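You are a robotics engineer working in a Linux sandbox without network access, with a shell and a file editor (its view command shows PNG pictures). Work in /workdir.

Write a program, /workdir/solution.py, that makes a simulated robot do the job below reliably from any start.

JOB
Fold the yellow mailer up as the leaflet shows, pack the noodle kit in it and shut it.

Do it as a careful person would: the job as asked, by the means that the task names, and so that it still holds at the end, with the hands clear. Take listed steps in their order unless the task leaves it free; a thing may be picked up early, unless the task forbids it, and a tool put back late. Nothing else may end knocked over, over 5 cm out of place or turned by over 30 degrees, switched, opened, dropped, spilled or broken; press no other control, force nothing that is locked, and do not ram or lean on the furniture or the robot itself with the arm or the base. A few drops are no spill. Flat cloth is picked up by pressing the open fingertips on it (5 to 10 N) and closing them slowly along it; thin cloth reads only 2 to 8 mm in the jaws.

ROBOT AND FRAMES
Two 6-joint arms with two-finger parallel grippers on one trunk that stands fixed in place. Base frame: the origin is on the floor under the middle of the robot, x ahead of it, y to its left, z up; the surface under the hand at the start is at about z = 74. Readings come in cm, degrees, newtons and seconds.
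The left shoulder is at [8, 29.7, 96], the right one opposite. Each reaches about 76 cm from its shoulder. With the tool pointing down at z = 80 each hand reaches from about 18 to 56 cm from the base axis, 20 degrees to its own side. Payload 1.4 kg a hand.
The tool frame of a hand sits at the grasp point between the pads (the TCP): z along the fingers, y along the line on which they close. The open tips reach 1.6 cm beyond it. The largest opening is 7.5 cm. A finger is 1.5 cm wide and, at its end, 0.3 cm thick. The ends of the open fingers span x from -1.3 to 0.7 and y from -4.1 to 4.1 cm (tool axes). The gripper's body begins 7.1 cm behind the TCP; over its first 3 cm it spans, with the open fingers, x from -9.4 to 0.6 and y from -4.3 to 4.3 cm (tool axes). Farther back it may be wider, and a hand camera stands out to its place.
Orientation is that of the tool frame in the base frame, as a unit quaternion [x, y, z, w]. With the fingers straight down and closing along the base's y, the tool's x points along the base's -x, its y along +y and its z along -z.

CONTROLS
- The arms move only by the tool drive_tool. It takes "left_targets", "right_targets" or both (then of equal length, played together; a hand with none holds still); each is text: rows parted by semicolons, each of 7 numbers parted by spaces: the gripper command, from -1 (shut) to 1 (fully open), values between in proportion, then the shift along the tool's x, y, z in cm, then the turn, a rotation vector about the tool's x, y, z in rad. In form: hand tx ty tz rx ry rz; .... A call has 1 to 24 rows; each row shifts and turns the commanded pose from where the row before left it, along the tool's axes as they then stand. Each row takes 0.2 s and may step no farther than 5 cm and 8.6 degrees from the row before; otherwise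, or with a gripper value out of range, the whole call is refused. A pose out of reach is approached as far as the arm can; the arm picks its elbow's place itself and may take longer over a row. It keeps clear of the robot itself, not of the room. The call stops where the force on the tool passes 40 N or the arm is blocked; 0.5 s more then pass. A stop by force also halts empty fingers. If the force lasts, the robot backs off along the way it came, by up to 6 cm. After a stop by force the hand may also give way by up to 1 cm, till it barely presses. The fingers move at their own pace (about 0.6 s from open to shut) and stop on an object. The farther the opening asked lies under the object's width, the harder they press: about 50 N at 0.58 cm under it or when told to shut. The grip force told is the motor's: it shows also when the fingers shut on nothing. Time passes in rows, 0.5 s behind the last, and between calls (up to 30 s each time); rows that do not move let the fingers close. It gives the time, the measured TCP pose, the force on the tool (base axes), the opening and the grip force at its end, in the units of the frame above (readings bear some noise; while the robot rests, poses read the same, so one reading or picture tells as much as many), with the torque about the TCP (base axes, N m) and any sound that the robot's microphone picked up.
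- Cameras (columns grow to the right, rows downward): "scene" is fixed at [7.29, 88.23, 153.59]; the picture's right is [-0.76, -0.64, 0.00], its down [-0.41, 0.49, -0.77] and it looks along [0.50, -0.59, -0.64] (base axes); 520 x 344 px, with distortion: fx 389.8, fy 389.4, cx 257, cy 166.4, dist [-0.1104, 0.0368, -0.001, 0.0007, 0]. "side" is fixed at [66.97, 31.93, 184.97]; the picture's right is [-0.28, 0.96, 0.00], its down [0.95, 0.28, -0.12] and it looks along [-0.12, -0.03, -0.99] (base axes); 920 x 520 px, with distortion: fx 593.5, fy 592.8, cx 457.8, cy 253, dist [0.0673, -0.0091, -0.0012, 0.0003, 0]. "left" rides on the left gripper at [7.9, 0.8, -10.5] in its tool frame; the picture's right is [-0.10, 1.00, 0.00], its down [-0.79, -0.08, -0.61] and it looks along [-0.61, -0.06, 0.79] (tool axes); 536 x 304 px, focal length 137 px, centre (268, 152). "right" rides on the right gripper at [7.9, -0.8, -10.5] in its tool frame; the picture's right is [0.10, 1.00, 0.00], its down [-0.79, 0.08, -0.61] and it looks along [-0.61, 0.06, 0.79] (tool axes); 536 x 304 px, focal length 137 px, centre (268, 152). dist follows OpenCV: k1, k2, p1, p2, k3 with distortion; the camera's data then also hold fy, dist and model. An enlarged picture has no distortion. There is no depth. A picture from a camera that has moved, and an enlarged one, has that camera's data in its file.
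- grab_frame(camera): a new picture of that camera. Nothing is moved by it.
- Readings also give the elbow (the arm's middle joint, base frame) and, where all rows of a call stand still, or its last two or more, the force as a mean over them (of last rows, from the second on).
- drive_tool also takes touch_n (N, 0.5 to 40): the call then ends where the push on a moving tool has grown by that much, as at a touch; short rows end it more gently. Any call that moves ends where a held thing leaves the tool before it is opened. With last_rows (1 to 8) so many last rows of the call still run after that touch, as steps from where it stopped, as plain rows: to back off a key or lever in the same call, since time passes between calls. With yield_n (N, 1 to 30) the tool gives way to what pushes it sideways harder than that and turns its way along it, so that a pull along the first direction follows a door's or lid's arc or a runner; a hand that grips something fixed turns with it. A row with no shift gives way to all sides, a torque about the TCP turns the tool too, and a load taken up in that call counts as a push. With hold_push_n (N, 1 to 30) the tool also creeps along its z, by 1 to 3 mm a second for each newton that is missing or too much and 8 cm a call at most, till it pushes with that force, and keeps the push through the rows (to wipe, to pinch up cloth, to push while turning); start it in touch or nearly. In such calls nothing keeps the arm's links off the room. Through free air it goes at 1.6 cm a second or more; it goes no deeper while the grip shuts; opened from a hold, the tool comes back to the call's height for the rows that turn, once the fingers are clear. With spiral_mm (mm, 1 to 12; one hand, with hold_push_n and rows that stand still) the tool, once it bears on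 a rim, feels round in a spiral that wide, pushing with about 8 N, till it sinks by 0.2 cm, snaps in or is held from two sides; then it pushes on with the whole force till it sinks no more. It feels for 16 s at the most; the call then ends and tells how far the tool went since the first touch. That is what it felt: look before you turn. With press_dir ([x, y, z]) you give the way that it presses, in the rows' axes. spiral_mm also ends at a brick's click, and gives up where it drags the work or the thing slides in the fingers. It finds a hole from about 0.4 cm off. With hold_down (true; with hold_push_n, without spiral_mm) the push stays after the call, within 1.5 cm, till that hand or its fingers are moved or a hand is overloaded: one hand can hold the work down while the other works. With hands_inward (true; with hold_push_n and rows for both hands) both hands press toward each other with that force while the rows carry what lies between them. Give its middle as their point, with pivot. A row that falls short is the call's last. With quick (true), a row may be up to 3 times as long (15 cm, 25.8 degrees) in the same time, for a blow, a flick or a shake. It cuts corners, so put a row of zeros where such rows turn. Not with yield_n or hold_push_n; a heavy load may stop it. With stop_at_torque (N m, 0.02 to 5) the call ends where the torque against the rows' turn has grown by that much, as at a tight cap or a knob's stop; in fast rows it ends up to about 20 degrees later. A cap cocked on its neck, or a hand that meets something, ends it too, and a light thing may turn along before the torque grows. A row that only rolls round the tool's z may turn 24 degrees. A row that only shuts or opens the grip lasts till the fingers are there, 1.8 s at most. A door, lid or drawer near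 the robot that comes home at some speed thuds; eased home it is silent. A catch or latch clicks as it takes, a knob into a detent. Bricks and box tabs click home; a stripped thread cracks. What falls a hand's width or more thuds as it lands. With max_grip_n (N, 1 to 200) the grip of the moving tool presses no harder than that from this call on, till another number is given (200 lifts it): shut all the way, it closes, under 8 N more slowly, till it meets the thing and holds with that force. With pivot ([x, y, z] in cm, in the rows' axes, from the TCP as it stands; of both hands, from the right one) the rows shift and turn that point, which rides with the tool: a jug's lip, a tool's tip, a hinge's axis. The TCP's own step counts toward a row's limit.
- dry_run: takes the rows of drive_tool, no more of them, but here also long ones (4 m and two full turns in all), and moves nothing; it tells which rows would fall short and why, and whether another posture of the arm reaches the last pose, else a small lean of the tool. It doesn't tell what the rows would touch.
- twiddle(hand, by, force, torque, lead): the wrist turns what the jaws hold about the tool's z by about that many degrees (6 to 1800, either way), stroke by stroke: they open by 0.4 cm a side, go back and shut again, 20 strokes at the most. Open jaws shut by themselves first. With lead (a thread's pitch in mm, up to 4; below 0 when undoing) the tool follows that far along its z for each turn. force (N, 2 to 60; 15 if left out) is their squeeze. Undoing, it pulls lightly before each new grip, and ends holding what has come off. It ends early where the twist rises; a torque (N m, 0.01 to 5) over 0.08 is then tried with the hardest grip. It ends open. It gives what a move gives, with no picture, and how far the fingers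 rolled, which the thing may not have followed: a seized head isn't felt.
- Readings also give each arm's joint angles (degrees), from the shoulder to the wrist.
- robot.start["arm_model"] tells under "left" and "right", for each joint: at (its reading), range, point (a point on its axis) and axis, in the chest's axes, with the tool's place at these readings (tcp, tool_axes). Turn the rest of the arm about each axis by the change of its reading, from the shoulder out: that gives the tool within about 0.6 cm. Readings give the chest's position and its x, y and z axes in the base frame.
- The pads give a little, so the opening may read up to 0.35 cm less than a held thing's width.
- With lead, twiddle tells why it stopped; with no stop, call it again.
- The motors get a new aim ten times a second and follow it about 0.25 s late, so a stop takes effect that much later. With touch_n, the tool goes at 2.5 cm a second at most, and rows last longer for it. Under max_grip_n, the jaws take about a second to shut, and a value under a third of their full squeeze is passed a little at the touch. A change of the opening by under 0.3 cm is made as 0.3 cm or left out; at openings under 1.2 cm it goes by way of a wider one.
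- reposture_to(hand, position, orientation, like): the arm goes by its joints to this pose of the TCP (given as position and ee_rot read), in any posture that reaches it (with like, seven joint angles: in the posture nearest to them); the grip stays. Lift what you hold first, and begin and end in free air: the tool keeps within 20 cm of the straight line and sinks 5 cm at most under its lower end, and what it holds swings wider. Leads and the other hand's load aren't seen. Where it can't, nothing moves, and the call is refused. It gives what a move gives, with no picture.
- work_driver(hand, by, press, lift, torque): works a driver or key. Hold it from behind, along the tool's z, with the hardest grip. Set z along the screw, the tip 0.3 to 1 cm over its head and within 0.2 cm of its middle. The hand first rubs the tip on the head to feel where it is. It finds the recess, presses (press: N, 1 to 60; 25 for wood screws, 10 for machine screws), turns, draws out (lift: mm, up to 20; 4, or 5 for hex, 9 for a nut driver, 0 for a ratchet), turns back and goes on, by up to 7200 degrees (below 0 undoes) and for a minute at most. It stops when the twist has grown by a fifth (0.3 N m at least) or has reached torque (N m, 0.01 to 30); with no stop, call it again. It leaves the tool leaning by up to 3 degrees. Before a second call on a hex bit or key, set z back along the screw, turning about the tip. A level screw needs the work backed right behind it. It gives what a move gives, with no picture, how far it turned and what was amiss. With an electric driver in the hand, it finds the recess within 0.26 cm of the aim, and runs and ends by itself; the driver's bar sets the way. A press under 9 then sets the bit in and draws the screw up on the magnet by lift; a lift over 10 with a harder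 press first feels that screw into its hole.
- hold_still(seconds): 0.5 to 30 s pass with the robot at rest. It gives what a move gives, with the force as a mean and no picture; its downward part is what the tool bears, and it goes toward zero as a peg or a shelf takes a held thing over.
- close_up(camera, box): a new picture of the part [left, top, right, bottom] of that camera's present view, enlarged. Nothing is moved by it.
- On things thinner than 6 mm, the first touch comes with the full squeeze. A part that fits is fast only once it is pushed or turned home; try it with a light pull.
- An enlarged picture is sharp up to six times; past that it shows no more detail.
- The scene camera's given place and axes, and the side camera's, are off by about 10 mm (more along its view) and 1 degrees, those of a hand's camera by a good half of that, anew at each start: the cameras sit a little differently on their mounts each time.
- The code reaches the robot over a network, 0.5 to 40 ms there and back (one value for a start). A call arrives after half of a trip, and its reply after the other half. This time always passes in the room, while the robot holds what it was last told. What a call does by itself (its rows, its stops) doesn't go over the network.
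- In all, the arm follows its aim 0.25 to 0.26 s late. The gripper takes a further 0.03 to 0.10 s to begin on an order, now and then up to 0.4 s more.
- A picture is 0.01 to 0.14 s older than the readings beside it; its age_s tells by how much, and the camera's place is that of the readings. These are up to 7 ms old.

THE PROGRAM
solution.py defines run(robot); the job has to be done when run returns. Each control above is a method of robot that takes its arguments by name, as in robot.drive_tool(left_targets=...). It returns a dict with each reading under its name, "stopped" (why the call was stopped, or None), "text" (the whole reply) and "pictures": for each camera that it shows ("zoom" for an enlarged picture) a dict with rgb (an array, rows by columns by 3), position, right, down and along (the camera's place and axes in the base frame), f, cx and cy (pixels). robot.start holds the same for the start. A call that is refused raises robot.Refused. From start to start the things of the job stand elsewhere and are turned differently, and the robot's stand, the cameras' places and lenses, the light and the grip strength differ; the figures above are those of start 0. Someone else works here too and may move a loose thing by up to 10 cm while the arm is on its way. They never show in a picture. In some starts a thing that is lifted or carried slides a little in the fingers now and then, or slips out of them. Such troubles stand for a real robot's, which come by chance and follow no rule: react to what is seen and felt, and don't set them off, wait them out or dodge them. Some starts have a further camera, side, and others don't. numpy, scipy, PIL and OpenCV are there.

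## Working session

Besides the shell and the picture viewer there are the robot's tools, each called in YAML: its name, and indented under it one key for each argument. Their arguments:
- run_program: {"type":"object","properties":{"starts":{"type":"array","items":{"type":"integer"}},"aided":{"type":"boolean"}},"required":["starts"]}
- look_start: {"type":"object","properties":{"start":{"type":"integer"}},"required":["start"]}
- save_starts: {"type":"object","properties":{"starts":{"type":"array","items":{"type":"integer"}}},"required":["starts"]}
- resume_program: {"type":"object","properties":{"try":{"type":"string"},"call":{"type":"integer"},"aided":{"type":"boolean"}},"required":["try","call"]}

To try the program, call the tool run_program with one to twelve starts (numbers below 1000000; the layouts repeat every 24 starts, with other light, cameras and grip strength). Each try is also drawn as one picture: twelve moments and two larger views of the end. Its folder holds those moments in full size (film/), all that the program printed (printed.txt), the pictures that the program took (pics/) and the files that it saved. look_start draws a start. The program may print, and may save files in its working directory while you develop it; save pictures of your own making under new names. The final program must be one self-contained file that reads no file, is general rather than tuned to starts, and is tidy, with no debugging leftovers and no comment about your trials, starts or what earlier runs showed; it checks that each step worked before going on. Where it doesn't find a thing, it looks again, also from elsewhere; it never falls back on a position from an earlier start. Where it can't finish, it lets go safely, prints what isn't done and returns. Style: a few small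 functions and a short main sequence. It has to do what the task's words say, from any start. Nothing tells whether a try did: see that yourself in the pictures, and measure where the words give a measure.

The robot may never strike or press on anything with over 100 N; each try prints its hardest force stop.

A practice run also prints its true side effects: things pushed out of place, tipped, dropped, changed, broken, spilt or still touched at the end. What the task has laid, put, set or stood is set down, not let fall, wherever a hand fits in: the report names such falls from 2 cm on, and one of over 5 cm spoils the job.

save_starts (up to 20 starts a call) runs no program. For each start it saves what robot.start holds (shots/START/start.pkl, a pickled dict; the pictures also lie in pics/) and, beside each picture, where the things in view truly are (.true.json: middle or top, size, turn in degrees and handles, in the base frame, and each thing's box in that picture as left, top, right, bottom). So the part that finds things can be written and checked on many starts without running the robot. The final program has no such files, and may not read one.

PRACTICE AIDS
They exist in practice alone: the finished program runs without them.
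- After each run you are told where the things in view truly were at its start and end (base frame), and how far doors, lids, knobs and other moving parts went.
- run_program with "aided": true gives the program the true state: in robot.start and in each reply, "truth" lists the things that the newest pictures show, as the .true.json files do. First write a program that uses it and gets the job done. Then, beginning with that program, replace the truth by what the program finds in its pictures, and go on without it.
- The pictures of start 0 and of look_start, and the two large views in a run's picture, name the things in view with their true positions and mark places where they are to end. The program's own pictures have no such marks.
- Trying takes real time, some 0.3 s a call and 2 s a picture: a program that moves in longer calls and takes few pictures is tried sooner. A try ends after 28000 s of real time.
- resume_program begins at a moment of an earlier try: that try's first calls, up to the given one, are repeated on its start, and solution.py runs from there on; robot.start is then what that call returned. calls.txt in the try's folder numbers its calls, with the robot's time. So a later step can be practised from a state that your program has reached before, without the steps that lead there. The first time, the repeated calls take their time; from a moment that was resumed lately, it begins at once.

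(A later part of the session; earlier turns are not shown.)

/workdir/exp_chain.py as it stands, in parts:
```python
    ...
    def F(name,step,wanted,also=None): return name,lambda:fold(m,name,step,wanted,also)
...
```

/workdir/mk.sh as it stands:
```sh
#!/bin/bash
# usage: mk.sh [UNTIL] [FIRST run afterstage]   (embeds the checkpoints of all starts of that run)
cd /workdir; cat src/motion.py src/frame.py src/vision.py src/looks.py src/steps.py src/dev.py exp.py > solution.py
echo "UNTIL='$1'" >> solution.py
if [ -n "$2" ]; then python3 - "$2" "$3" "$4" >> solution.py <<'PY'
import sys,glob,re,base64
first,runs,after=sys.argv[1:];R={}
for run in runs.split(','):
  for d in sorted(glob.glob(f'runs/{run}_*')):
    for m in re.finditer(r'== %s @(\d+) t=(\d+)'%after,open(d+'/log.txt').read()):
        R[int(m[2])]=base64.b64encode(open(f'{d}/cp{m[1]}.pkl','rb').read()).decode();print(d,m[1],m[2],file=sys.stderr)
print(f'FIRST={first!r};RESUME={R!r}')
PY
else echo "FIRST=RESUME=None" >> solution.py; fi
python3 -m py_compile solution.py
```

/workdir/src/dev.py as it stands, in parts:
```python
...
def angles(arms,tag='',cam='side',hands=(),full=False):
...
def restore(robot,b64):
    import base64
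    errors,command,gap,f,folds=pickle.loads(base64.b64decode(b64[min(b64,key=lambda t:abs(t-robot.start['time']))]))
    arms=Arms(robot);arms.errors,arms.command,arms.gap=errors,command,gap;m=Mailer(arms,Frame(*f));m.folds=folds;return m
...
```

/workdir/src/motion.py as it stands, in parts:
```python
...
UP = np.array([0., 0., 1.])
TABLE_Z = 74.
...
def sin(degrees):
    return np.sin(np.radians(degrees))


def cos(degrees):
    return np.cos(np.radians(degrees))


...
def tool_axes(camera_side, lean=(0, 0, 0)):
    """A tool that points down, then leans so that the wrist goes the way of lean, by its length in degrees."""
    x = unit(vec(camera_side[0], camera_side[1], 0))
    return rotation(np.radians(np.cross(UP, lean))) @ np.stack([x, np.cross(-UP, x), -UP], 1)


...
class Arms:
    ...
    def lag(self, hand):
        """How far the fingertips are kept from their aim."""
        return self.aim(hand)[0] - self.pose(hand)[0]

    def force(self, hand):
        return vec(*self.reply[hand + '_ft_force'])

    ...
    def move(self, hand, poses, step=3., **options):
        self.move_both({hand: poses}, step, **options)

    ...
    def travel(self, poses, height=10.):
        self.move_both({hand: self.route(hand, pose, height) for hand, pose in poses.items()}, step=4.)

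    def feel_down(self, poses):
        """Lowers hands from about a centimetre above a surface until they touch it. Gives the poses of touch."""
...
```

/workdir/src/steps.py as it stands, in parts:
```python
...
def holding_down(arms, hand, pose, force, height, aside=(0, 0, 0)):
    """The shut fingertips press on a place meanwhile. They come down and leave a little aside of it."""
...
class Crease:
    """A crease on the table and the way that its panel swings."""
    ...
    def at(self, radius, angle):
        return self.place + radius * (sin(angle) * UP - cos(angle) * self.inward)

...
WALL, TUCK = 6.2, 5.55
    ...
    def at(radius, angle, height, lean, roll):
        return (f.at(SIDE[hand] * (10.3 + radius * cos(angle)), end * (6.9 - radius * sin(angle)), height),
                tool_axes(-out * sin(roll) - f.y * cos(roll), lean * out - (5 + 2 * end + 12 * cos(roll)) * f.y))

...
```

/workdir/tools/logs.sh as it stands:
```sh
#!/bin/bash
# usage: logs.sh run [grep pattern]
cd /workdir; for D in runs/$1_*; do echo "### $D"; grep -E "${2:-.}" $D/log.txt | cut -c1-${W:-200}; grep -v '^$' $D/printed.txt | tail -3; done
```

```bash
cd /workdir && cp exp.py exp_chain.py && cat > exp.py <<'EOF'
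def main(robot):
    m=restore(robot,RESUME);arms=m.arms;f=m.frame;hand='right'
    with holding_down(arms,'left',(f.at(0,4),tool_axes(-f.x,42*f.y)),16,10):
      for rep in range(2):
        for twist,lean,tilt,gap,push in [(0,5,10,4,3),(0,10,10,4,3),(0,20,10,4,3),(0,5,0,4,3),(0,5,10,4,1.5),(0,30,10,3,2),(30,3,11,0,3.8),(45,-3,10,0,3.5),(75,-5,5,0,3.5),(65,1,3,0,3.6)]:
            f=angles(arms,'-');crease=Crease(f.at(3.5-2*rep,-6.6),f.y);width=WALL
            axes = tool_axes(crease.along * cos(twist) + crease.inward * sin(twist), tilt * crease.along - lean * crease.inward)
            off=gap/2*(cos(lean)*crease.inward+sin(lean)*UP)
            arms.gap[hand]=gap
            arms.travel({hand: (crease.at(width + 1.5, 0) + 2 * UP+off, axes)}, 3)
            table = arms.feel_down({hand: (crease.at(width + 1.5, 0) + UP+off, axes)})[hand][0][2] - TABLE_Z-off[2]
            edge = lambda h, inside: (crease.at(width, 0) + inside * crease.inward + (table+h) * UP+off, axes)
            arms.move(hand, [edge(-.4, -1.5), edge(-.4, push)], step=.7)
            a=arms.lag(hand)@crease.inward;F=arms.force(hand)@f.axes
            arms.move(hand, [edge(h,push) for h in np.arange(-.2,1.01,.2)])
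            angles(arms,'V %s table %.2f lag %.1f F%s'%((twist,lean,tilt,gap,push),table,a,F.round()),hands=[hand])
            arms.move(hand,[edge(1,-1.5),edge(2,-1.5)],step=1.5)
EOF
./mk.sh x x 119 place 2>&1 | grep start7
```

```text
runs/119_start7 145 272
```

resume_program:
  try: "119_start7"
  call: 145
  aided: true

```text
start 7: the program ran to its end; ended at 532 s after 251 calls; force stops 0; side effects: none; picture: runs/120_start7/film.png
truly, at the start (base frame, cm): yellow mailer middle [45.9, 27.1, 74.1], turned -62.0 degrees; noodle kit middle [55.8, -16.2, 75.9], turned -62.0 degrees; yellow mailer inside top [46.2, 27.2, 74.2], turned -62.0 degrees; yellow mailer left front ear middle [31.1, 34.3, 74.1], turned to -0.0 degrees (shut 90.0, open 0.0); yellow mailer front wall middle [37.3, 22.5, 74.1], turned to 0.0 degrees (shut 90.0, open 0.0); yellow mailer left outer wall middle [39.4, 39.1, 74.1], turned to 0.0 degrees (shut 90.0, open 0.0); yellow mailer left wall top middle [37.8, 42.1, 74.1], turned to 0.0 degrees (shut 90.0, open 0.0); yellow mailer left inner wall middle [36.2, 45.0, 74.1], turned to 0.0 degrees (shut 90.0, open 0.0); yellow mailer right front ear middle [43.7, 10.8, 74.1], turned to -0.0 degrees (shut 90.0, open 0.0); yellow mailer left back ear middle [48.0, 43.3, 74.1], turned to 0.0 degrees (shut 90.0, open 0.0); yellow mailer back wall middle [54.4, 31.7, 74.1], turned to -0.0 degrees (shut 90.0, open 0.0); yellow mailer right outer wall middle [52.3, 15.0, 74.1], turned to 0.0 degrees (shut 90.0, open 0.0); yellow mailer right wall top middle [53.9, 12.1, 74.1], turned to 0.0 degrees (shut 90.0, open 0.0); yellow mailer right inner wall middle [55.5, 9.2, 74.1], turned to 0.0 degrees (shut 90.0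, open 0.0); yellow mailer right back ear middle [60.6, 19.9, 74.1], turned to 0.0 degrees (shut 90.0, open 0.0); yellow mailer left lid wing middle [57.3, 47.0, 74.1], turned to 0.0 degrees (shut 90.0, open 0.0)
truly, at the end (base frame, cm): yellow mailer middle [41.2, 1.2, 74.1], turned -1.0 degrees; noodle kit middle [62.7, -24.9, 75.9], turned 5.0 degrees; yellow mailer inside top [41.2, 1.6, 74.2], turned -1.0 degrees; yellow mailer front wall middle [41.0, -8.5, 74.1], turned to 0.6 degrees (shut 90.0, open 0.0); yellow mailer back wall middle [41.5, 10.9, 74.1], turned to -0.0 degrees (shut 90.0, open 0.0); yellow mailer right front ear middle [54.3, -8.7, 74.1], turned to 0.1 degrees (shut 90.0, open 0.0); yellow mailer left front ear middle [27.7, -8.0, 74.1], turned to 0.3 degrees (shut 90.0, open 0.0); yellow mailer left back ear middle [28.2, 11.1, 74.1], turned to 0.2 degrees (shut 90.0, open 0.0); yellow mailer right back ear middle [54.8, 10.4, 74.1], turned to 0.2 degrees (shut 90.0, open 0.0); yellow mailer lid middle [41.7, 20.5, 74.1], turned to 0.0 degrees (shut 90.0, open 0.0); yellow mailer left outer wall middle [27.5, 1.5, 74.1], turned to 0.1 degrees (shut 90.0, open 0.0); yellow mailer right outer wall middle [54.9, 0.8, 74.1], turned to 0.1 degrees (shut 90.0, open 0.0); yellow mailer left wall top middle [24.2, 1.6, 74.1], turned to -0.0 degrees (shut 90.0, open 0.0); yellow mailer right wall top middle [58.2, 0.8, 74.1], turned to -0.1 degrees (shut 90.0, open 0.0); yellow mailer left lid wing middle [29.6, 21.0, 74.1], turned to 0.1 degrees (shut 90.0, open 0.0); yellow mailer right lid wing middle [53.8, 20.4, 74.1], turned to 0.1 degrees (shut 90.0, open 0.0)
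truly, parts that move: yellow mailer left front ear turns from 90 (shut) to 0 (open) degrees: -0 at the start, -0 to 0.5 on the way, 0.3 at the end; yellow mailer front wall turns from 90 (shut) to 0 (open) degrees: 0 at the start, 0 to 5.2 on the way, 0.6 at the end; yellow mailer left outer wall turns from 90 (shut) to 0 (open) degrees: 0 at the start, 0 to 0.1 on the way, 0.1 at the end; yellow mailer left wall top turns from 90 (shut) to 0 (open) degrees: 0 at the start, 0 to 0 on the way, -0 at the end; yellow mailer left inner wall turns from 90 (shut) to 0 (open) degrees: 0 at the start, 0 to 0 on the way, -0 at the end; yellow mailer right front ear turns from 90 (shut) to 0 (open) degrees: -0 at the start, -0 to 0.2 on the way, 0.1 at the end; yellow mailer left back ear turns from 90 (shut) to 0 (open) degrees: 0 at the start, 0 to 0.3 on the way, 0.2 at the end; yellow mailer back wall turns from 90 (shut) to 0 (open) degrees: -0 at the start, -0 to -0 on the way, -0 at the end
```

```bash
cd /workdir; W=170 tools/logs.sh 120 | grep -v '^#[0-9]* -: *$'
```

```text
### runs/120_start7
touch left 0.37
#9 -: M(41.2 0.8 -3 0) 
#19 V (0, 5, 10, 4, 3) table -0.01 lag 2.0 F[-2. -6. 10.]:  | r(3.5 -8.0 1.1) lag(0.0 0.2 0.1) F(1 0 -0) w3.90
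#31 V (0, 10, 10, 4, 3) table -0.03 lag 2.7 F[-1. -9. 10.]: fr=3  | r(3.4 -10.3 0.7) lag(0.1 2.5 0.6) F(2 -5 -1) w3.96
#33 -: fr=1 
#42 V (0, 20, 10, 4, 3) table 0.07 lag 3.8 F[ -1. -15.  22.]: M(41.3 1.0 -2 0)  | r(2.9 -10.4 0.9) lag(0.4 2.3 0.9) F(1 -6 -1) w3.96
#54 V (0, 5, 0, 4, 3) table -0.08 lag 1.9 F[-0. -5.  6.]:  | r(3.4 -7.9 1.0) lag(0.1 0.1 0.1) F(1 0 -0) w3.90
#66 V (0, 5, 10, 4, 1.5) table -0.01 lag 1.2 F[-1. -6.  5.]:  | r(3.2 -9.3 1.1) lag(0.3 0.0 0.1) F(-0 -1 -1) w3.90
#77 V (0, 30, 10, 3, 2) table 0.13 lag 2.7 F[ -3. -21.  29.]:  | r(3.2 -9.6 1.7) lag(0.3 0.1 0.1) F(1 1 -1) w3.00
#89 V (30, 3, 11, 0, 3.8) table -0.00 lag 4.3 F[  0. -13.  15.]: fr=2  | r(3.2 -12.7 0.5) lag(0.3 3.6 0.5) F(1 -9 -0)
#91 -: fr=1 
#101 V (45, -3, 10, 0, 3.5) table -0.03 lag 3.6 F[  0. -10.  12.]: fr=5  | r(3.4 -12.8 0.7) lag(0.2 3.5 0.3) F(3 -9 0)
#103 -: fr=0 
#114 V (75, -5, 5, 0, 3.5) table -0.08 lag 3.6 F[ -1. -13.  11.]: fr=4  | r(3.2 -12.9 0.6) lag(0.3 3.5 0.3) F(1 -10 -0)
#116 -: fr=0 
#127 V (65, 1, 3, 0, 3.6) table -0.17 lag 4.3 F[  0. -16.  19.]:  | r(3.2 -12.9 0.3) lag(0.3 3.7 0.6) F(3 -10 -0)
#139 V (0, 5, 10, 4, 3) table 0.01 lag 1.6 F[-1. -5.  6.]:  | r(1.4 -7.8 1.2) lag(0.1 -0.0 -0.0) F(-1 0 -1) w4.00
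#151 V (0, 10, 10, 4, 3) table 0.02 lag 2.5 F[-1. -9.  6.]:  | r(1.1 -7.9 1.3) lag(0.4 0.1 0.1) F(-0 -1 -1) w4.00
#163 V (0, 20, 10, 4, 3) table 0.06 lag 3.7 F[ -2. -15.  22.]:  | r(1.2 -7.9 1.7) lag(0.3 -0.0 0.0) F(1 0 -1) w4.00
#175 V (0, 5, 0, 4, 3) table -0.07 lag 1.4 F[-1. -3.  4.]:  | r(1.2 -7.7 1.1) lag(0.3 -0.1 0.0) F(1 -0 -1) w4.00
#188 V (0, 5, 10, 4, 1.5) table -0.05 lag 1.3 F[-1. -6.  8.]:  | r(1.2 -9.1 1.1) lag(0.3 -0.2 -0.0) F(0 -0 -1) w4.00
#199 V (0, 30, 10, 3, 2) table 0.16 lag 2.6 F[ -3. -21.  30.]:  | r(1.0 -9.5 1.8) lag(0.5 0.0 0.1) F(1 1 -1) w2.88
#211 V (30, 3, 11, 0, 3.8) table 0.00 lag 4.4 F[  1. -13.  14.]:  | r(0.9 -9.1 1.0) lag(0.6 0.1 -0.0) F(0 -0 0)
#223 V (45, -3, 10, 0, 3.5) table -0.01 lag 2.9 F[-0. -9.  6.]:  | r(0.9 -9.4 1.1) lag(0.6 0.1 -0.1) F(1 0 -0)
#236 V (75, -5, 5, 0, 3.5) table -0.07 lag 3.3 F[  0. -10.  10.]: fr=5  | r(0.5 -12.1 0.7) lag(1.0 2.8 0.2) F(-0 -7 -1)
#238 -: fr=0 
#249 V (65, 1, 3, 0, 3.6) table -0.12 lag 4.2 F[  1. -15.  19.]: M(41.2 1.2 -1 0) fr=3  | r(0.5 -12.0 0.4) lag(0.9 2.8 0.5) F(0 -8 -1)
```

```bash
cd /workdir && python3 - <<'EOF'
s=open('exp.py').read()
s=s.replace("f.at(0,4)","f.at(0,9.7)").replace("16,10)","18,10)")
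a=s.index("[(0,5,10,4,3)");b=s.index(":\n",a)
s=s[:a]+"[(0,12,10,4,3),(0,5,3,0,3),(30,3,11,0,3),(45,-3,10,0,3),(45,-3,10,0,2),(75,-5,5,0,3),(75,-5,5,0,2),(65,1,3,0,3),(65,1,3,0,2),(60,-8,10,0,2.5)]"+s[b:]
s=s.replace("np.arange(-.2,1.01,.2)","np.r_[np.arange(-.2,1.01,.2),1.5,2]").replace("[edge(1,-1.5),edge(2,-1.5)]","[edge(2,-1.5),edge(2.5,-1.5)]").replace("3.5-2*rep","3.5-6.5*rep")
open('exp.py','w').write(s)
EOF
./mk.sh x x 119 place 2>&1 | grep start7
```

```text
runs/119_start7 145 272
```

resume_program:
  try: "119_start7"
  call: 145
  aided: true

```text
start 7: the program ran to its end; ended at 530 s after 241 calls; force stops 0; side effects: none; picture: runs/121_start7/film.png
truly, at the start (base frame, cm): yellow mailer middle [45.9, 27.1, 74.1], turned -62.0 degrees; noodle kit middle [55.8, -16.2, 75.9], turned -62.0 degrees; yellow mailer inside top [46.2, 27.2, 74.2], turned -62.0 degrees; yellow mailer left front ear middle [31.1, 34.3, 74.1], turned to -0.0 degrees (shut 90.0, open 0.0); yellow mailer front wall middle [37.3, 22.5, 74.1], turned to 0.0 degrees (shut 90.0, open 0.0); yellow mailer left outer wall middle [39.4, 39.1, 74.1], turned to 0.0 degrees (shut 90.0, open 0.0); yellow mailer left wall top middle [37.8, 42.1, 74.1], turned to 0.0 degrees (shut 90.0, open 0.0); yellow mailer left inner wall middle [36.2, 45.0, 74.1], turned to 0.0 degrees (shut 90.0, open 0.0); yellow mailer right front ear middle [43.7, 10.8, 74.1], turned to -0.0 degrees (shut 90.0, open 0.0); yellow mailer left back ear middle [48.0, 43.3, 74.1], turned to 0.0 degrees (shut 90.0, open 0.0); yellow mailer back wall middle [54.4, 31.7, 74.1], turned to -0.0 degrees (shut 90.0, open 0.0); yellow mailer right outer wall middle [52.3, 15.0, 74.1],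 turned to 0.0 degrees (shut 90.0, open 0.0); yellow mailer right wall top middle [53.9, 12.1, 74.1], turned to 0.0 degrees (shut 90.0, open 0.0); yellow mailer right inner wall middle [55.5, 9.2, 74.1], turned to 0.0 degrees (shut 90.0, open 0.0); yellow mailer right back ear middle [60.6, 19.9, 74.1], turned to 0.0 degrees (shut 90.0, open 0.0); yellow mailer left lid wing middle [57.3, 47.0, 74.1], turned to 0.0 degrees (shut 90.0, open 0.0)
truly, at the end (base frame, cm): yellow mailer middle [41.0, 1.2, 74.1], turned -4.0 degrees; noodle kit middle [62.7, -24.9, 75.9], turned 5.0 degrees; yellow mailer inside top [41.0, 1.6, 74.2], turned -4.0 degrees; yellow mailer front wall middle [40.4, -8.4, 74.1], turned to 0.7 degrees (shut 90.0, open 0.0); yellow mailer back wall middle [41.6, 10.9, 74.1], turned to -0.0 degrees (shut 90.0, open 0.0); yellow mailer left front ear middle [27.1, -7.5, 74.1], turned to -0.1 degrees (shut 90.0, open 0.0); yellow mailer lid middle [42.2, 20.5, 74.1], turned to 0.0 degrees (shut 90.0, open 0.0); yellow mailer left back ear middle [28.3, 11.6, 74.1], turned to 0.1 degrees (shut 90.0, open 0.0); yellow mailer right back ear middle [54.9, 9.9, 74.1], turned to 0.2 degrees (shut 90.0, open 0.0); yellow mailer left outer wall middle [27.3, 2.1, 74.1], turned to -0.0 degrees (shut 90.0, open 0.0); yellow mailer right front ear middle [53.7, -9.1, 74.1], turned to -0.0 degrees (shut 90.0, open 0.0); yellow mailer left lid wing middle [30.1, 21.4, 74.1], turned to 0.2 degrees (shut 90.0, open 0.0); yellow mailer right lid wing middle [54.3, 20.0, 74.1], turned to 0.2 degrees (shut 90.0, open 0.0); yellow mailer left wall top middle [24.0, 2.3, 74.1], turned to -0.0 degrees (shut 90.0, open 0.0); yellow mailer right outer wall middle [54.7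, 0.4, 74.1], turned to 0.0 degrees (shut 90.0, open 0.0); yellow mailer tuck flap middle [42.8, 29.7, 74.1], turned to -0.0 degrees (shut 90.0, open 0.0)
truly, parts that move: yellow mailer left front ear turns from 90 (shut) to 0 (open) degrees: -0 at the start, -0.1 to 0.4 on the way, -0.1 at the end; yellow mailer front wall turns from 90 (shut) to 0 (open) degrees: 0 at the start, -0.1 to 3.1 on the way, 0.7 at the end; yellow mailer left outer wall turns from 90 (shut) to 0 (open) degrees: 0 at the start, 0 to 0.1 on the way, -0 at the end; yellow mailer left wall top turns from 90 (shut) to 0 (open) degrees: 0 at the start, 0 to 0 on the way, -0 at the end; yellow mailer left inner wall turns from 90 (shut) to 0 (open) degrees: 0 at the start, 0 to 0 on the way, -0 at the end; yellow mailer right front ear turns from 90 (shut) to 0 (open) degrees: -0 at the start, -0.1 to 0.2 on the way, -0 at the end; yellow mailer left back ear turns from 90 (shut) to 0 (open) degrees: 0 at the start, 0 to 0.1 on the way, 0.1 at the end; yellow mailer back wall turns from 90 (shut) to 0 (open) degrees: -0 at the start, -0 to 4.3 on the way, -0 at the end
```

```bash
cd /workdir; W=170 tools/logs.sh 121 | grep -v '^#[0-9]* -: '
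```

```text
### runs/121_start7
touch left 0.35
#17 V (0, 12, 10, 4, 3) table 0.06 lag 3.5 F[ -1. -11.  11.]:  | r(3.6 -8.1 2.3) lag(-0.1 0.2 0.2) F(-0 -1 -1) w3.90
#29 V (0, 5, 3, 0, 3) table -0.08 lag 2.8 F[ 0. -9.  8.]:  | r(3.5 -9.9 1.7) lag(-0.0 0.1 0.2) F(-0 -1 0)
#41 V (30, 3, 11, 0, 3) table -0.05 lag 3.7 F[ -0. -14.  16.]: M(41.2 1.0 -3 3) ba=3  | r(3.4 -12.8 1.4) lag(0.1 3.0 0.5) F(0 -7 -1)
#52 V (45, -3, 10, 0, 3) table 0.01 lag 3.7 F[  1. -10.  11.]: M(41.2 1.0 -3 4) ba=4 fr=3  | r(3.5 -12.9 1.7) lag(0.0 3.1 0.4) F(2 -7 -1)
#63 V (45, -3, 10, 0, 2) table 0.03 lag 3.0 F[ -0. -11.  12.]: M(41.2 1.1 -3 4) ba=4  | r(3.4 -13.0 1.7) lag(0.1 2.1 0.4) F(1 -6 -1)
#75 V (75, -5, 5, 0, 3) table -0.09 lag 3.8 F[ -1. -13.  15.]: M(41.2 1.0 -3 3) ba=3 fr=3  | r(3.2 -12.9 1.5) lag(0.3 3.1 0.4) F(2 -7 -1)
#87 V (75, -5, 5, 0, 2) table -0.07 lag 3.0 F[ -1. -10.  15.]: M(41.2 1.1 -3 4) ba=4  | r(3.3 -13.1 1.6) lag(0.2 2.2 0.4) F(-1 -6 -1)
#99 V (65, 1, 3, 0, 3) table -0.13 lag 3.9 F[  0. -15.  20.]: M(41.2 1.1 -3 3) ba=3  | r(3.4 -13.0 1.2) lag(0.1 3.2 0.7) F(3 -8 0)
#111 V (65, 1, 3, 0, 2) table -0.12 lag 3.0 F[ -1. -12.  19.]: M(41.2 1.1 -3 3) ba=3  | r(3.3 -13.1 1.3) lag(0.2 2.3 0.6) F(2 -6 -1)
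#122 V (60, -8, 10, 0, 2.5) table 0.02 lag 3.4 F[ -0. -10.  11.]: M(41.2 1.1 -3 4) ba=4 fr=3  | r(3.3 -13.0 1.8) lag(0.2 2.7 0.2) F(2 -6 -0)
#133 V (0, 12, 10, 4, 3) table 0.05 lag 3.3 F[-0. -9. 15.]:  | r(-3.0 -8.0 2.3) lag(0.0 0.2 0.2) F(-0 -0 -1) w4.00
#145 V (0, 5, 3, 0, 3) table -0.07 lag 3.6 F[  2. -10.  11.]:  | r(-3.1 -10.0 1.8) lag(0.1 0.2 0.2) F(0 1 -1)
#157 V (30, 3, 11, 0, 3) table -0.01 lag 4.0 F[  1. -13.  23.]: M(41.1 1.1 -3 3) ba=3  | r(-3.3 -12.7 1.5) lag(0.4 2.9 0.5) F(1 -7 -1)
#168 V (45, -3, 10, 0, 3) table 0.02 lag 4.0 F[  1. -12.  16.]: M(41.1 1.2 -3 4) ba=4 fr=3  | r(-3.4 -13.0 1.6) lag(0.4 3.1 0.4) F(1 -6 -1)
#179 V (45, -3, 10, 0, 2) table 0.04 lag 3.2 F[ -1. -10.  17.]: M(41.1 1.2 -3 4) ba=4  | r(-3.4 -13.1 1.7) lag(0.4 2.2 0.4) F(1 -5 -0)
#191 V (75, -5, 5, 0, 3) table -0.07 lag 4.0 F[ -0. -13.  23.]: M(41.1 1.2 -3 3) ba=3 fr=3  | r(-3.6 -13.1 1.5) lag(0.6 3.2 0.4) F(2 -8 -0)
#203 V (75, -5, 5, 0, 2) table -0.05 lag 3.2 F[ -0. -10.  18.]: M(41.1 1.2 -3 4) ba=4  | r(-3.4 -13.1 1.6) lag(0.4 2.2 0.4) F(1 -7 -1)
#215 V (65, 1, 3, 0, 3) table -0.10 lag 4.0 F[  1. -15.  24.]: M(41.0 1.2 -3 3) ba=3  | r(-3.3 -13.0 1.3) lag(0.4 3.2 0.6) F(0 -8 -1)
#227 V (65, 1, 3, 0, 2) table -0.11 lag 3.2 F[  1. -14.  24.]: M(41.0 1.2 -3 3) ba=3  | r(-3.4 -13.0 1.4) lag(0.4 2.2 0.5) F(0 -6 0)
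#239 V (60, -8, 10, 0, 2.5) table -0.02 lag 3.6 F[ -0. -10.  13.]: M(41.0 1.2 -4 4) ba=4 fr=3  | r(-3.5 -13.0 1.9) lag(0.5 2.7 0.1) F(2 -7 0)
```

```bash
cd /workdir; ls; wc -l src/*.py exp*.py; cat mk.sh
```

```text
__pycache__
exp.py
exp_chain.py
log.txt
mk.sh
pics
runs
shots
solution.py
src
start0
t.py
tools
v
   89 src/dev.py
   20 src/frame.py
  145 src/looks.py
  290 src/motion.py
  459 src/steps.py
  394 src/steps_089.py
  206 src/vision.py
   17 exp.py
   34 exp_chain.py
 1654 total
#!/bin/bash
# usage: mk.sh [UNTIL] [FIRST run afterstage]   (embeds the checkpoints of all starts of that run)
cd /workdir; cat src/motion.py src/frame.py src/vision.py src/looks.py src/steps.py src/dev.py exp.py > solution.py
echo "UNTIL='$1'" >> solution.py
if [ -n "$2" ]; then python3 - "$2" "$3" "$4" >> solution.py <<'PY'
import sys,glob,re,base64
first,runs,after=sys.argv[1:];R={}
for run in runs.split(','):
  for d in sorted(glob.glob(f'runs/{run}_*')):
    for m in re.finditer(r'== %s @(\d+) t=(\d+)'%after,open(d+'/log.txt').read()):
        R[int(m[2])]=base64.b64encode(open(f'{d}/cp{m[1]}.pkl','rb').read()).decode();print(d,m[1],m[2],file=sys.stderr)
print(f'FIRST={first!r};RESUME={R!r}')
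PY
else echo "FIRST=RESUME=None" >> solution.py; fi
python3 -m py_compile solution.py
```

```bash
cd /workdir; cat src/motion.py src/frame.py
```

```text
import re
from contextlib import contextmanager, suppress
from itertools import cycle, islice, product

import cv2
import numpy as np
from scipy.optimize import least_squares, minimize
from scipy.spatial.transform import Rotation

HANDS = ('left', 'right')
UP = np.array([0., 0., 1.])
TABLE_Z = 74.


class Trouble(Exception):
    """A step that could not be done."""


def vec(*values):
    return np.array(values, float)


def unit(v):
    return v / np.linalg.norm(v)


def sin(degrees):
    return np.sin(np.radians(degrees))


def cos(degrees):
    return np.cos(np.radians(degrees))


def wrap(degrees):
    return (degrees + 180) % 360 - 180


def rotation(radians):
    return cv2.Rodrigues(np.asarray(radians, float))[0]


def turn(axis, degrees):
    return rotation(np.radians(degrees) * unit(np.asarray(axis, float)))


def turn_between(first, second):
    """The rotation vector from one orientation to another, in the axes of the first."""
    return Rotation.from_matrix(first.T @ second).as_rotvec()


def other(hand):
    return HANDS[hand == 'left']


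def tool_axes(camera_side, lean=(0, 0, 0)):
    """A tool that points down, then leans so that the wrist goes the way of lean, by its length in degrees."""
    x = unit(vec(camera_side[0], camera_side[1], 0))
    return rotation(np.radians(np.cross(UP, lean))) @ np.stack([x, np.cross(-UP, x), -UP], 1)


# ---- The arm: a pose is (place of the fingertips' end, orientation) ----

SHOULDER = {'left': vec(6, 30, 96), 'right': vec(6, -30, 96)}
UPPER_ARM, FOREARM, ELBOW_BEND, WRIST = 26.4, 25.23, np.radians(13.75), 7.39
WRIST_TO_TIP, TCP_TO_TIP = vec(4.38, 0, 18.25), vec(0, 0, 1.6)
WIDEST = 7.5
JOINT_LOW = np.radians([-140, -88, 22, -88, -88, -118])
JOINT_HIGH = np.radians([140, 118, 175, 88, 88, 118])
JOINT_STIFFNESS = vec(28000, 28000, 28000, 2200, 1800, 1000)


def forward(hand, q):
    """The pose at these joint angles, and how the fingertips move with each joint."""
    swing = rotation(q[0] * UP)
    shoulder = SHOULDER[hand] + 2 * swing[:, 0]
    elbow = shoulder + UPPER_ARM * swing @ vec(np.sin(q[1]), 0, np.cos(q[1]))
    fore = q[1] + q[2] - ELBOW_BEND
    pitch_joint = elbow + FOREARM * swing @ vec(np.sin(fore), 0, np.cos(fore))
    pitched = swing @ rotation([0, q[1:4].sum(), 0])
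    wrist = pitch_joint + WRIST * pitched[:, 2]
    axes = pitched @ rotation([q[4], 0, 0]) @ rotation([0, 0, q[5]])
    tip = wrist + axes @ WRIST_TO_TIP
    points = np.array([SHOULDER[hand], shoulder, elbow, pitch_joint, wrist, wrist])
    hinges = np.array([UP] + 3 * [swing[:, 1]] + [pitched[:, 0], axes[:, 2]])
    return (tip, axes), np.cross(hinges, tip - points)


def joints(hand, pose):
    """The joint angles of a pose; beyond the arm's length the elbow comes out below its range."""
    wrist = pose[0] - pose[1] @ WRIST_TO_TIP - SHOULDER[hand]
    swing = np.arctan2(wrist[1], wrist[0])
    axes = rotation(-swing * UP) @ pose[1]
    pitch = np.arctan2(axes[0, 2], axes[2, 2]) % (2 * np.pi)
    out = np.hypot(*wrist[:2]) - 2 - WRIST * np.sin(pitch)
    up = wrist[2] - WRIST * np.cos(pitch)
    bend = np.arccos(np.clip((out ** 2 + up ** 2 - UPPER_ARM ** 2 - FOREARM ** 2) / (2 * UPPER_ARM * FOREARM), -1, 1))
    lift = np.arctan2(out, up) - np.arctan2(FOREARM * np.sin(bend), UPPER_ARM + FOREARM * np.cos(bend))
    elbow = bend + ELBOW_BEND
    return vec(swing, lift, elbow, pitch - lift - elbow,
               np.arcsin(np.clip(-axes[1, 2], -1, 1)), np.arctan2(axes[1, 0], axes[1, 1]))


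REST_RATES = {hand: forward(hand, joints(hand, (SHOULDER[hand] + (24, 0, -6), tool_axes((-1, 0)))))[1] for hand in HANDS}


def slack(hand, pose):
    """Degrees by which the pose keeps off the nearest joint limit."""
    q = joints(hand, pose)
    return np.degrees(min((q - JOINT_LOW).min(), (JOINT_HIGH - q).min()))


def nearest_reach(hand, pose):
    """The pose itself or, where a joint would pass its limit, one that turns the tool as little as keeps the fingertips there."""
    if slack(hand, pose) > 0:
        return pose

    def misses(q):
        tip, axes = forward(hand, q)[0]
        return np.r_[tip - pose[0], 2 * turn_between(axes, pose[1])]

    start = np.clip(joints(hand, pose), JOINT_LOW + .01, JOINT_HIGH - .01)
    return forward(hand, least_squares(misses, start, bounds=(JOINT_LOW, JOINT_HIGH)).x)[0]


def corrected(hand, pose, errors):
    """Where a pose that the motors tell truly lies. The errors are six of the joints and a shift of the fingertips."""
    tip, axes = forward(hand, joints(hand, pose) + errors[:6])[0]
    return tip + errors[6:9] - errors[:6] @ REST_RATES[hand], axes


def for_motors(hand, pose, errors):
    """The pose to ask of the motors."""
    tip = pose[0] - errors[6:9] + errors[:6] @ REST_RATES[hand]
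    q = joints(hand, (tip, pose[1]))
    reached, axes = forward(hand, q - errors[:6])[0]
    return nearest_reach(hand, (reached + tip - forward(hand, q)[0][0], axes))


def loaded(hand, pose, force):
    """The aim with which the soft arm stands at a pose while it exerts a force there."""
    q = joints(hand, pose)
    return forward(hand, q + forward(hand, q)[1] @ force / JOINT_STIFFNESS)[0]


def lifted(pose, height):
    return pose[0] + height * UP, pose[1]


def backed(pose, depth):
    return pose[0] - depth * pose[1][:, 2], pose[1]


def swung(pose, point, axis, degrees):
    spin = turn(axis, degrees)
    return point + spin @ (pose[0] - point), spin @ pose[1]


def blend(first, second, share):
    return (first[0] + share * (second[0] - first[0]),
            first[1] @ rotation(share * turn_between(first[1], second[1])))


def row_text(first, second):
    grip = np.clip(2 * second[2] / WIDEST - 1, -1, 1)
    shift = first[1].T @ (second[0] - second[1] @ TCP_TO_TIP - first[0]) + TCP_TO_TIP
    return ' '.join('%.5f' % v for v in (grip, *shift, *turn_between(first[1], second[1])))


def in_rows(starts, paths, step):
    """Cuts the hands' paths into rows of (fingertips, orientation, opening), leg by leg together."""
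    rows = {hand: [starts[hand]] for hand in paths}
    for leg in range(max(map(len, paths.values()))):
        ends = {hand: (rows[hand][-1], (*path[min(leg, len(path) - 1)], rows[hand][-1][2])) for hand, path in paths.items()}
        count = int(np.ceil(max(max(np.linalg.norm(b[0] - a[0]) / step, 1, abs(b[2] - a[2]) / step,
                                    np.linalg.norm(turn_between(a[1], b[1])) / .11) for a, b in ends.values())))
        for hand, (a, b) in ends.items():
            rows[hand] += [(*nearest_reach(hand, blend(a, b, share)), a[2] + share * (b[2] - a[2]))
                           for share in np.arange(1, count + 1) / count]
    return rows


class Arms:
    """Both arms, driven to true poses once their errors are known."""

    def __init__(self, robot):
        self.robot, self.reply, self.clicks = robot, robot.start, 0
        self.errors = {name: np.zeros(15) for name in (*HANDS, 'scene')}
        self.command = {hand: self.reading(hand) for hand in HANDS}
        self.gap = {hand: WIDEST if self.width(hand) > 4 else 0. for hand in HANDS}

    def call(self, control, **arguments):
        try:
            reply = getattr(self.robot, control)(**arguments)
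        except self.robot.Refused as refusal:
            raise Trouble(f'the robot refused: {refusal}') from refusal
        self.clicks += sum(line.count('click') for line in reply['text'].splitlines() if 'heard' in line)
        if 'left_position' in reply:
            self.reply = reply
        return reply

    def reading(self, hand):
        axes = Rotation.from_quat(self.reply[hand + '_ee_rot']).as_matrix()
        return self.reply[hand + '_position'] + axes @ TCP_TO_TIP, axes

    def pose(self, hand):
        return corrected(hand, self.reading(hand), self.errors[hand])

    def aim(self, hand):
        return corrected(hand, self.command[hand], self.errors[hand])

    def lag(self, hand):
        """How far the fingertips are kept from their aim."""
        return self.aim(hand)[0] - self.pose(hand)[0]

    def force(self, hand):
        return vec(*self.reply[hand + '_ft_force'])

    def width(self, hand):
        return self.reply[hand + '_gripper_width']

    def wait(self, seconds):
        self.call('hold_still', seconds=seconds)

    def move(self, hand, poses, step=3., **options):
        self.move_both({hand: poses}, step, **options)

    def push(self, hand, poses, step, **options):
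        """Moves from pose to pose against no more than card's spring."""
        for pose in poses:
            self.move(hand, [pose], step, **options)
            if np.linalg.norm(self.lag(hand)) > 2.2:
                raise Trouble('a hand got caught')

    def move_both(self, paths, step=3., **options):
        """Drives each hand through its poses; a third entry of a pose is the jaws' opening."""
        if any(pose[0][2] < TABLE_Z + 2 and slack(hand, pose) < -4 for hand, path in paths.items() for pose in path):
            raise Trouble('a place on the table is out of reach')
        self.drive({hand: [(*for_motors(hand, pose, self.errors[hand]), *pose[2:]) for pose in path]
                    for hand, path in paths.items()}, step, options)

    def drive(self, paths, step, options):
        rows = in_rows({hand: (*self.command[hand], self.gap[hand]) for hand in paths}, paths, step)
        total = min(map(len, rows.values())) - 1
        for first in range(0, total, 24):
            last = min(total, first + 24)
            targets = {hand + '_targets': ';'.join(row_text(*rows[hand][k:k + 2]) for k in range(first, last)) for hand in paths}
            reply = self.call('drive_tool', **targets, **options)
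            self.command.update({hand: rows[hand][last][:2] for hand in paths})
            self.gap.update({hand: rows[hand][last][2] for hand in paths})
            if reply['stopped']:
                wanted, self.command = self.command, {hand: self.reading(hand) for hand in HANDS}
                if 'left the tool' not in reply['stopped']:
                    raise Trouble('a hand met something: ' + reply['stopped'])
                row = first + int(re.search(r'row (\d+)', reply['stopped']).group(1))
                return self.drive({hand: rows[hand][row:] if hand in paths else [wanted[hand]] for hand in HANDS}, step, options)
            if 'out of reach' in reply['text']:
                for hand in paths:
                    self.command_afresh(hand)

    def command_afresh(self, hand):
        """Makes the command known again after a call that ended elsewhere than it was told."""
        self.command[hand] = self.reading(hand)
        with suppress(Trouble):
            self.call('reposture_to', hand=hand, position=list(self.reply[hand + '_position']),
                      orientation=list(self.reply[hand + '_ee_rot']))

    def route(self, hand, pose, height):
        """Poses that lead up to a height, across by the joints, and down to a pose."""
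        ends = [nearest_reach(hand, (vec(*tip[:2], max(tip[2], TABLE_Z + height)), axes)) for tip, axes in (self.aim(hand), pose[:2])]
        first, last = (joints(hand, end) for end in ends)
        across = [forward(hand, first + share * (last - first))[0] for share in np.linspace(0, 1, 7)]
        return [(vec(*tip[:2], max(tip[2], TABLE_Z + height)), axes) for tip, axes in across] + [pose]

    def travel(self, poses, height=10.):
        self.move_both({hand: self.route(hand, pose, height) for hand, pose in poses.items()}, step=4.)

    def feel_down(self, poses):
        """Lowers hands from about a centimetre above a surface until they touch it. Gives the poses of touch."""
        self.move_both({hand: [pose] for hand, pose in poses.items()}, step=1.5)
        free = {hand: self.force(hand) for hand in poses}
        touch = {}
        for depth in np.arange(.3, 3.1, .3):
            self.move_both({hand: [lifted(pose, -depth)] for hand, pose in poses.items() if hand not in touch})
            for hand in set(poses) - set(touch):
                if (self.force(hand) - free[hand])[2] > 3.5:
                    touch[hand] = (vec(*poses[hand][0][:2], self.pose(hand)[0][2]), poses[hand][1])
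            if len(touch) == len(poses):
                return touch
        raise Trouble('there was nothing to touch under the hand')


class Frame:
    """Where a thing lies on the table. The mailer's x runs along its base and its y toward the lid."""

    def __init__(self, x, y, yaw):
        self.place, self.yaw, self.axes = vec(x, y, TABLE_Z), yaw, turn(UP, yaw)
        self.x, self.y = self.axes[:, 0], self.axes[:, 1]

    def at(self, x, y, z=0.):
        return self.place + self.axes @ vec(x, y, z)

    def local(self, point):
        return (point - self.place) @ self.axes

    def carry(self, faces):
        return [face @ self.axes.T + self.place for face in faces]

    def toward(self, goal, share):
        return Frame(*(self.place + share * (goal.place - self.place))[:2], self.yaw + share * wrap(goal.yaw - self.yaw))
```

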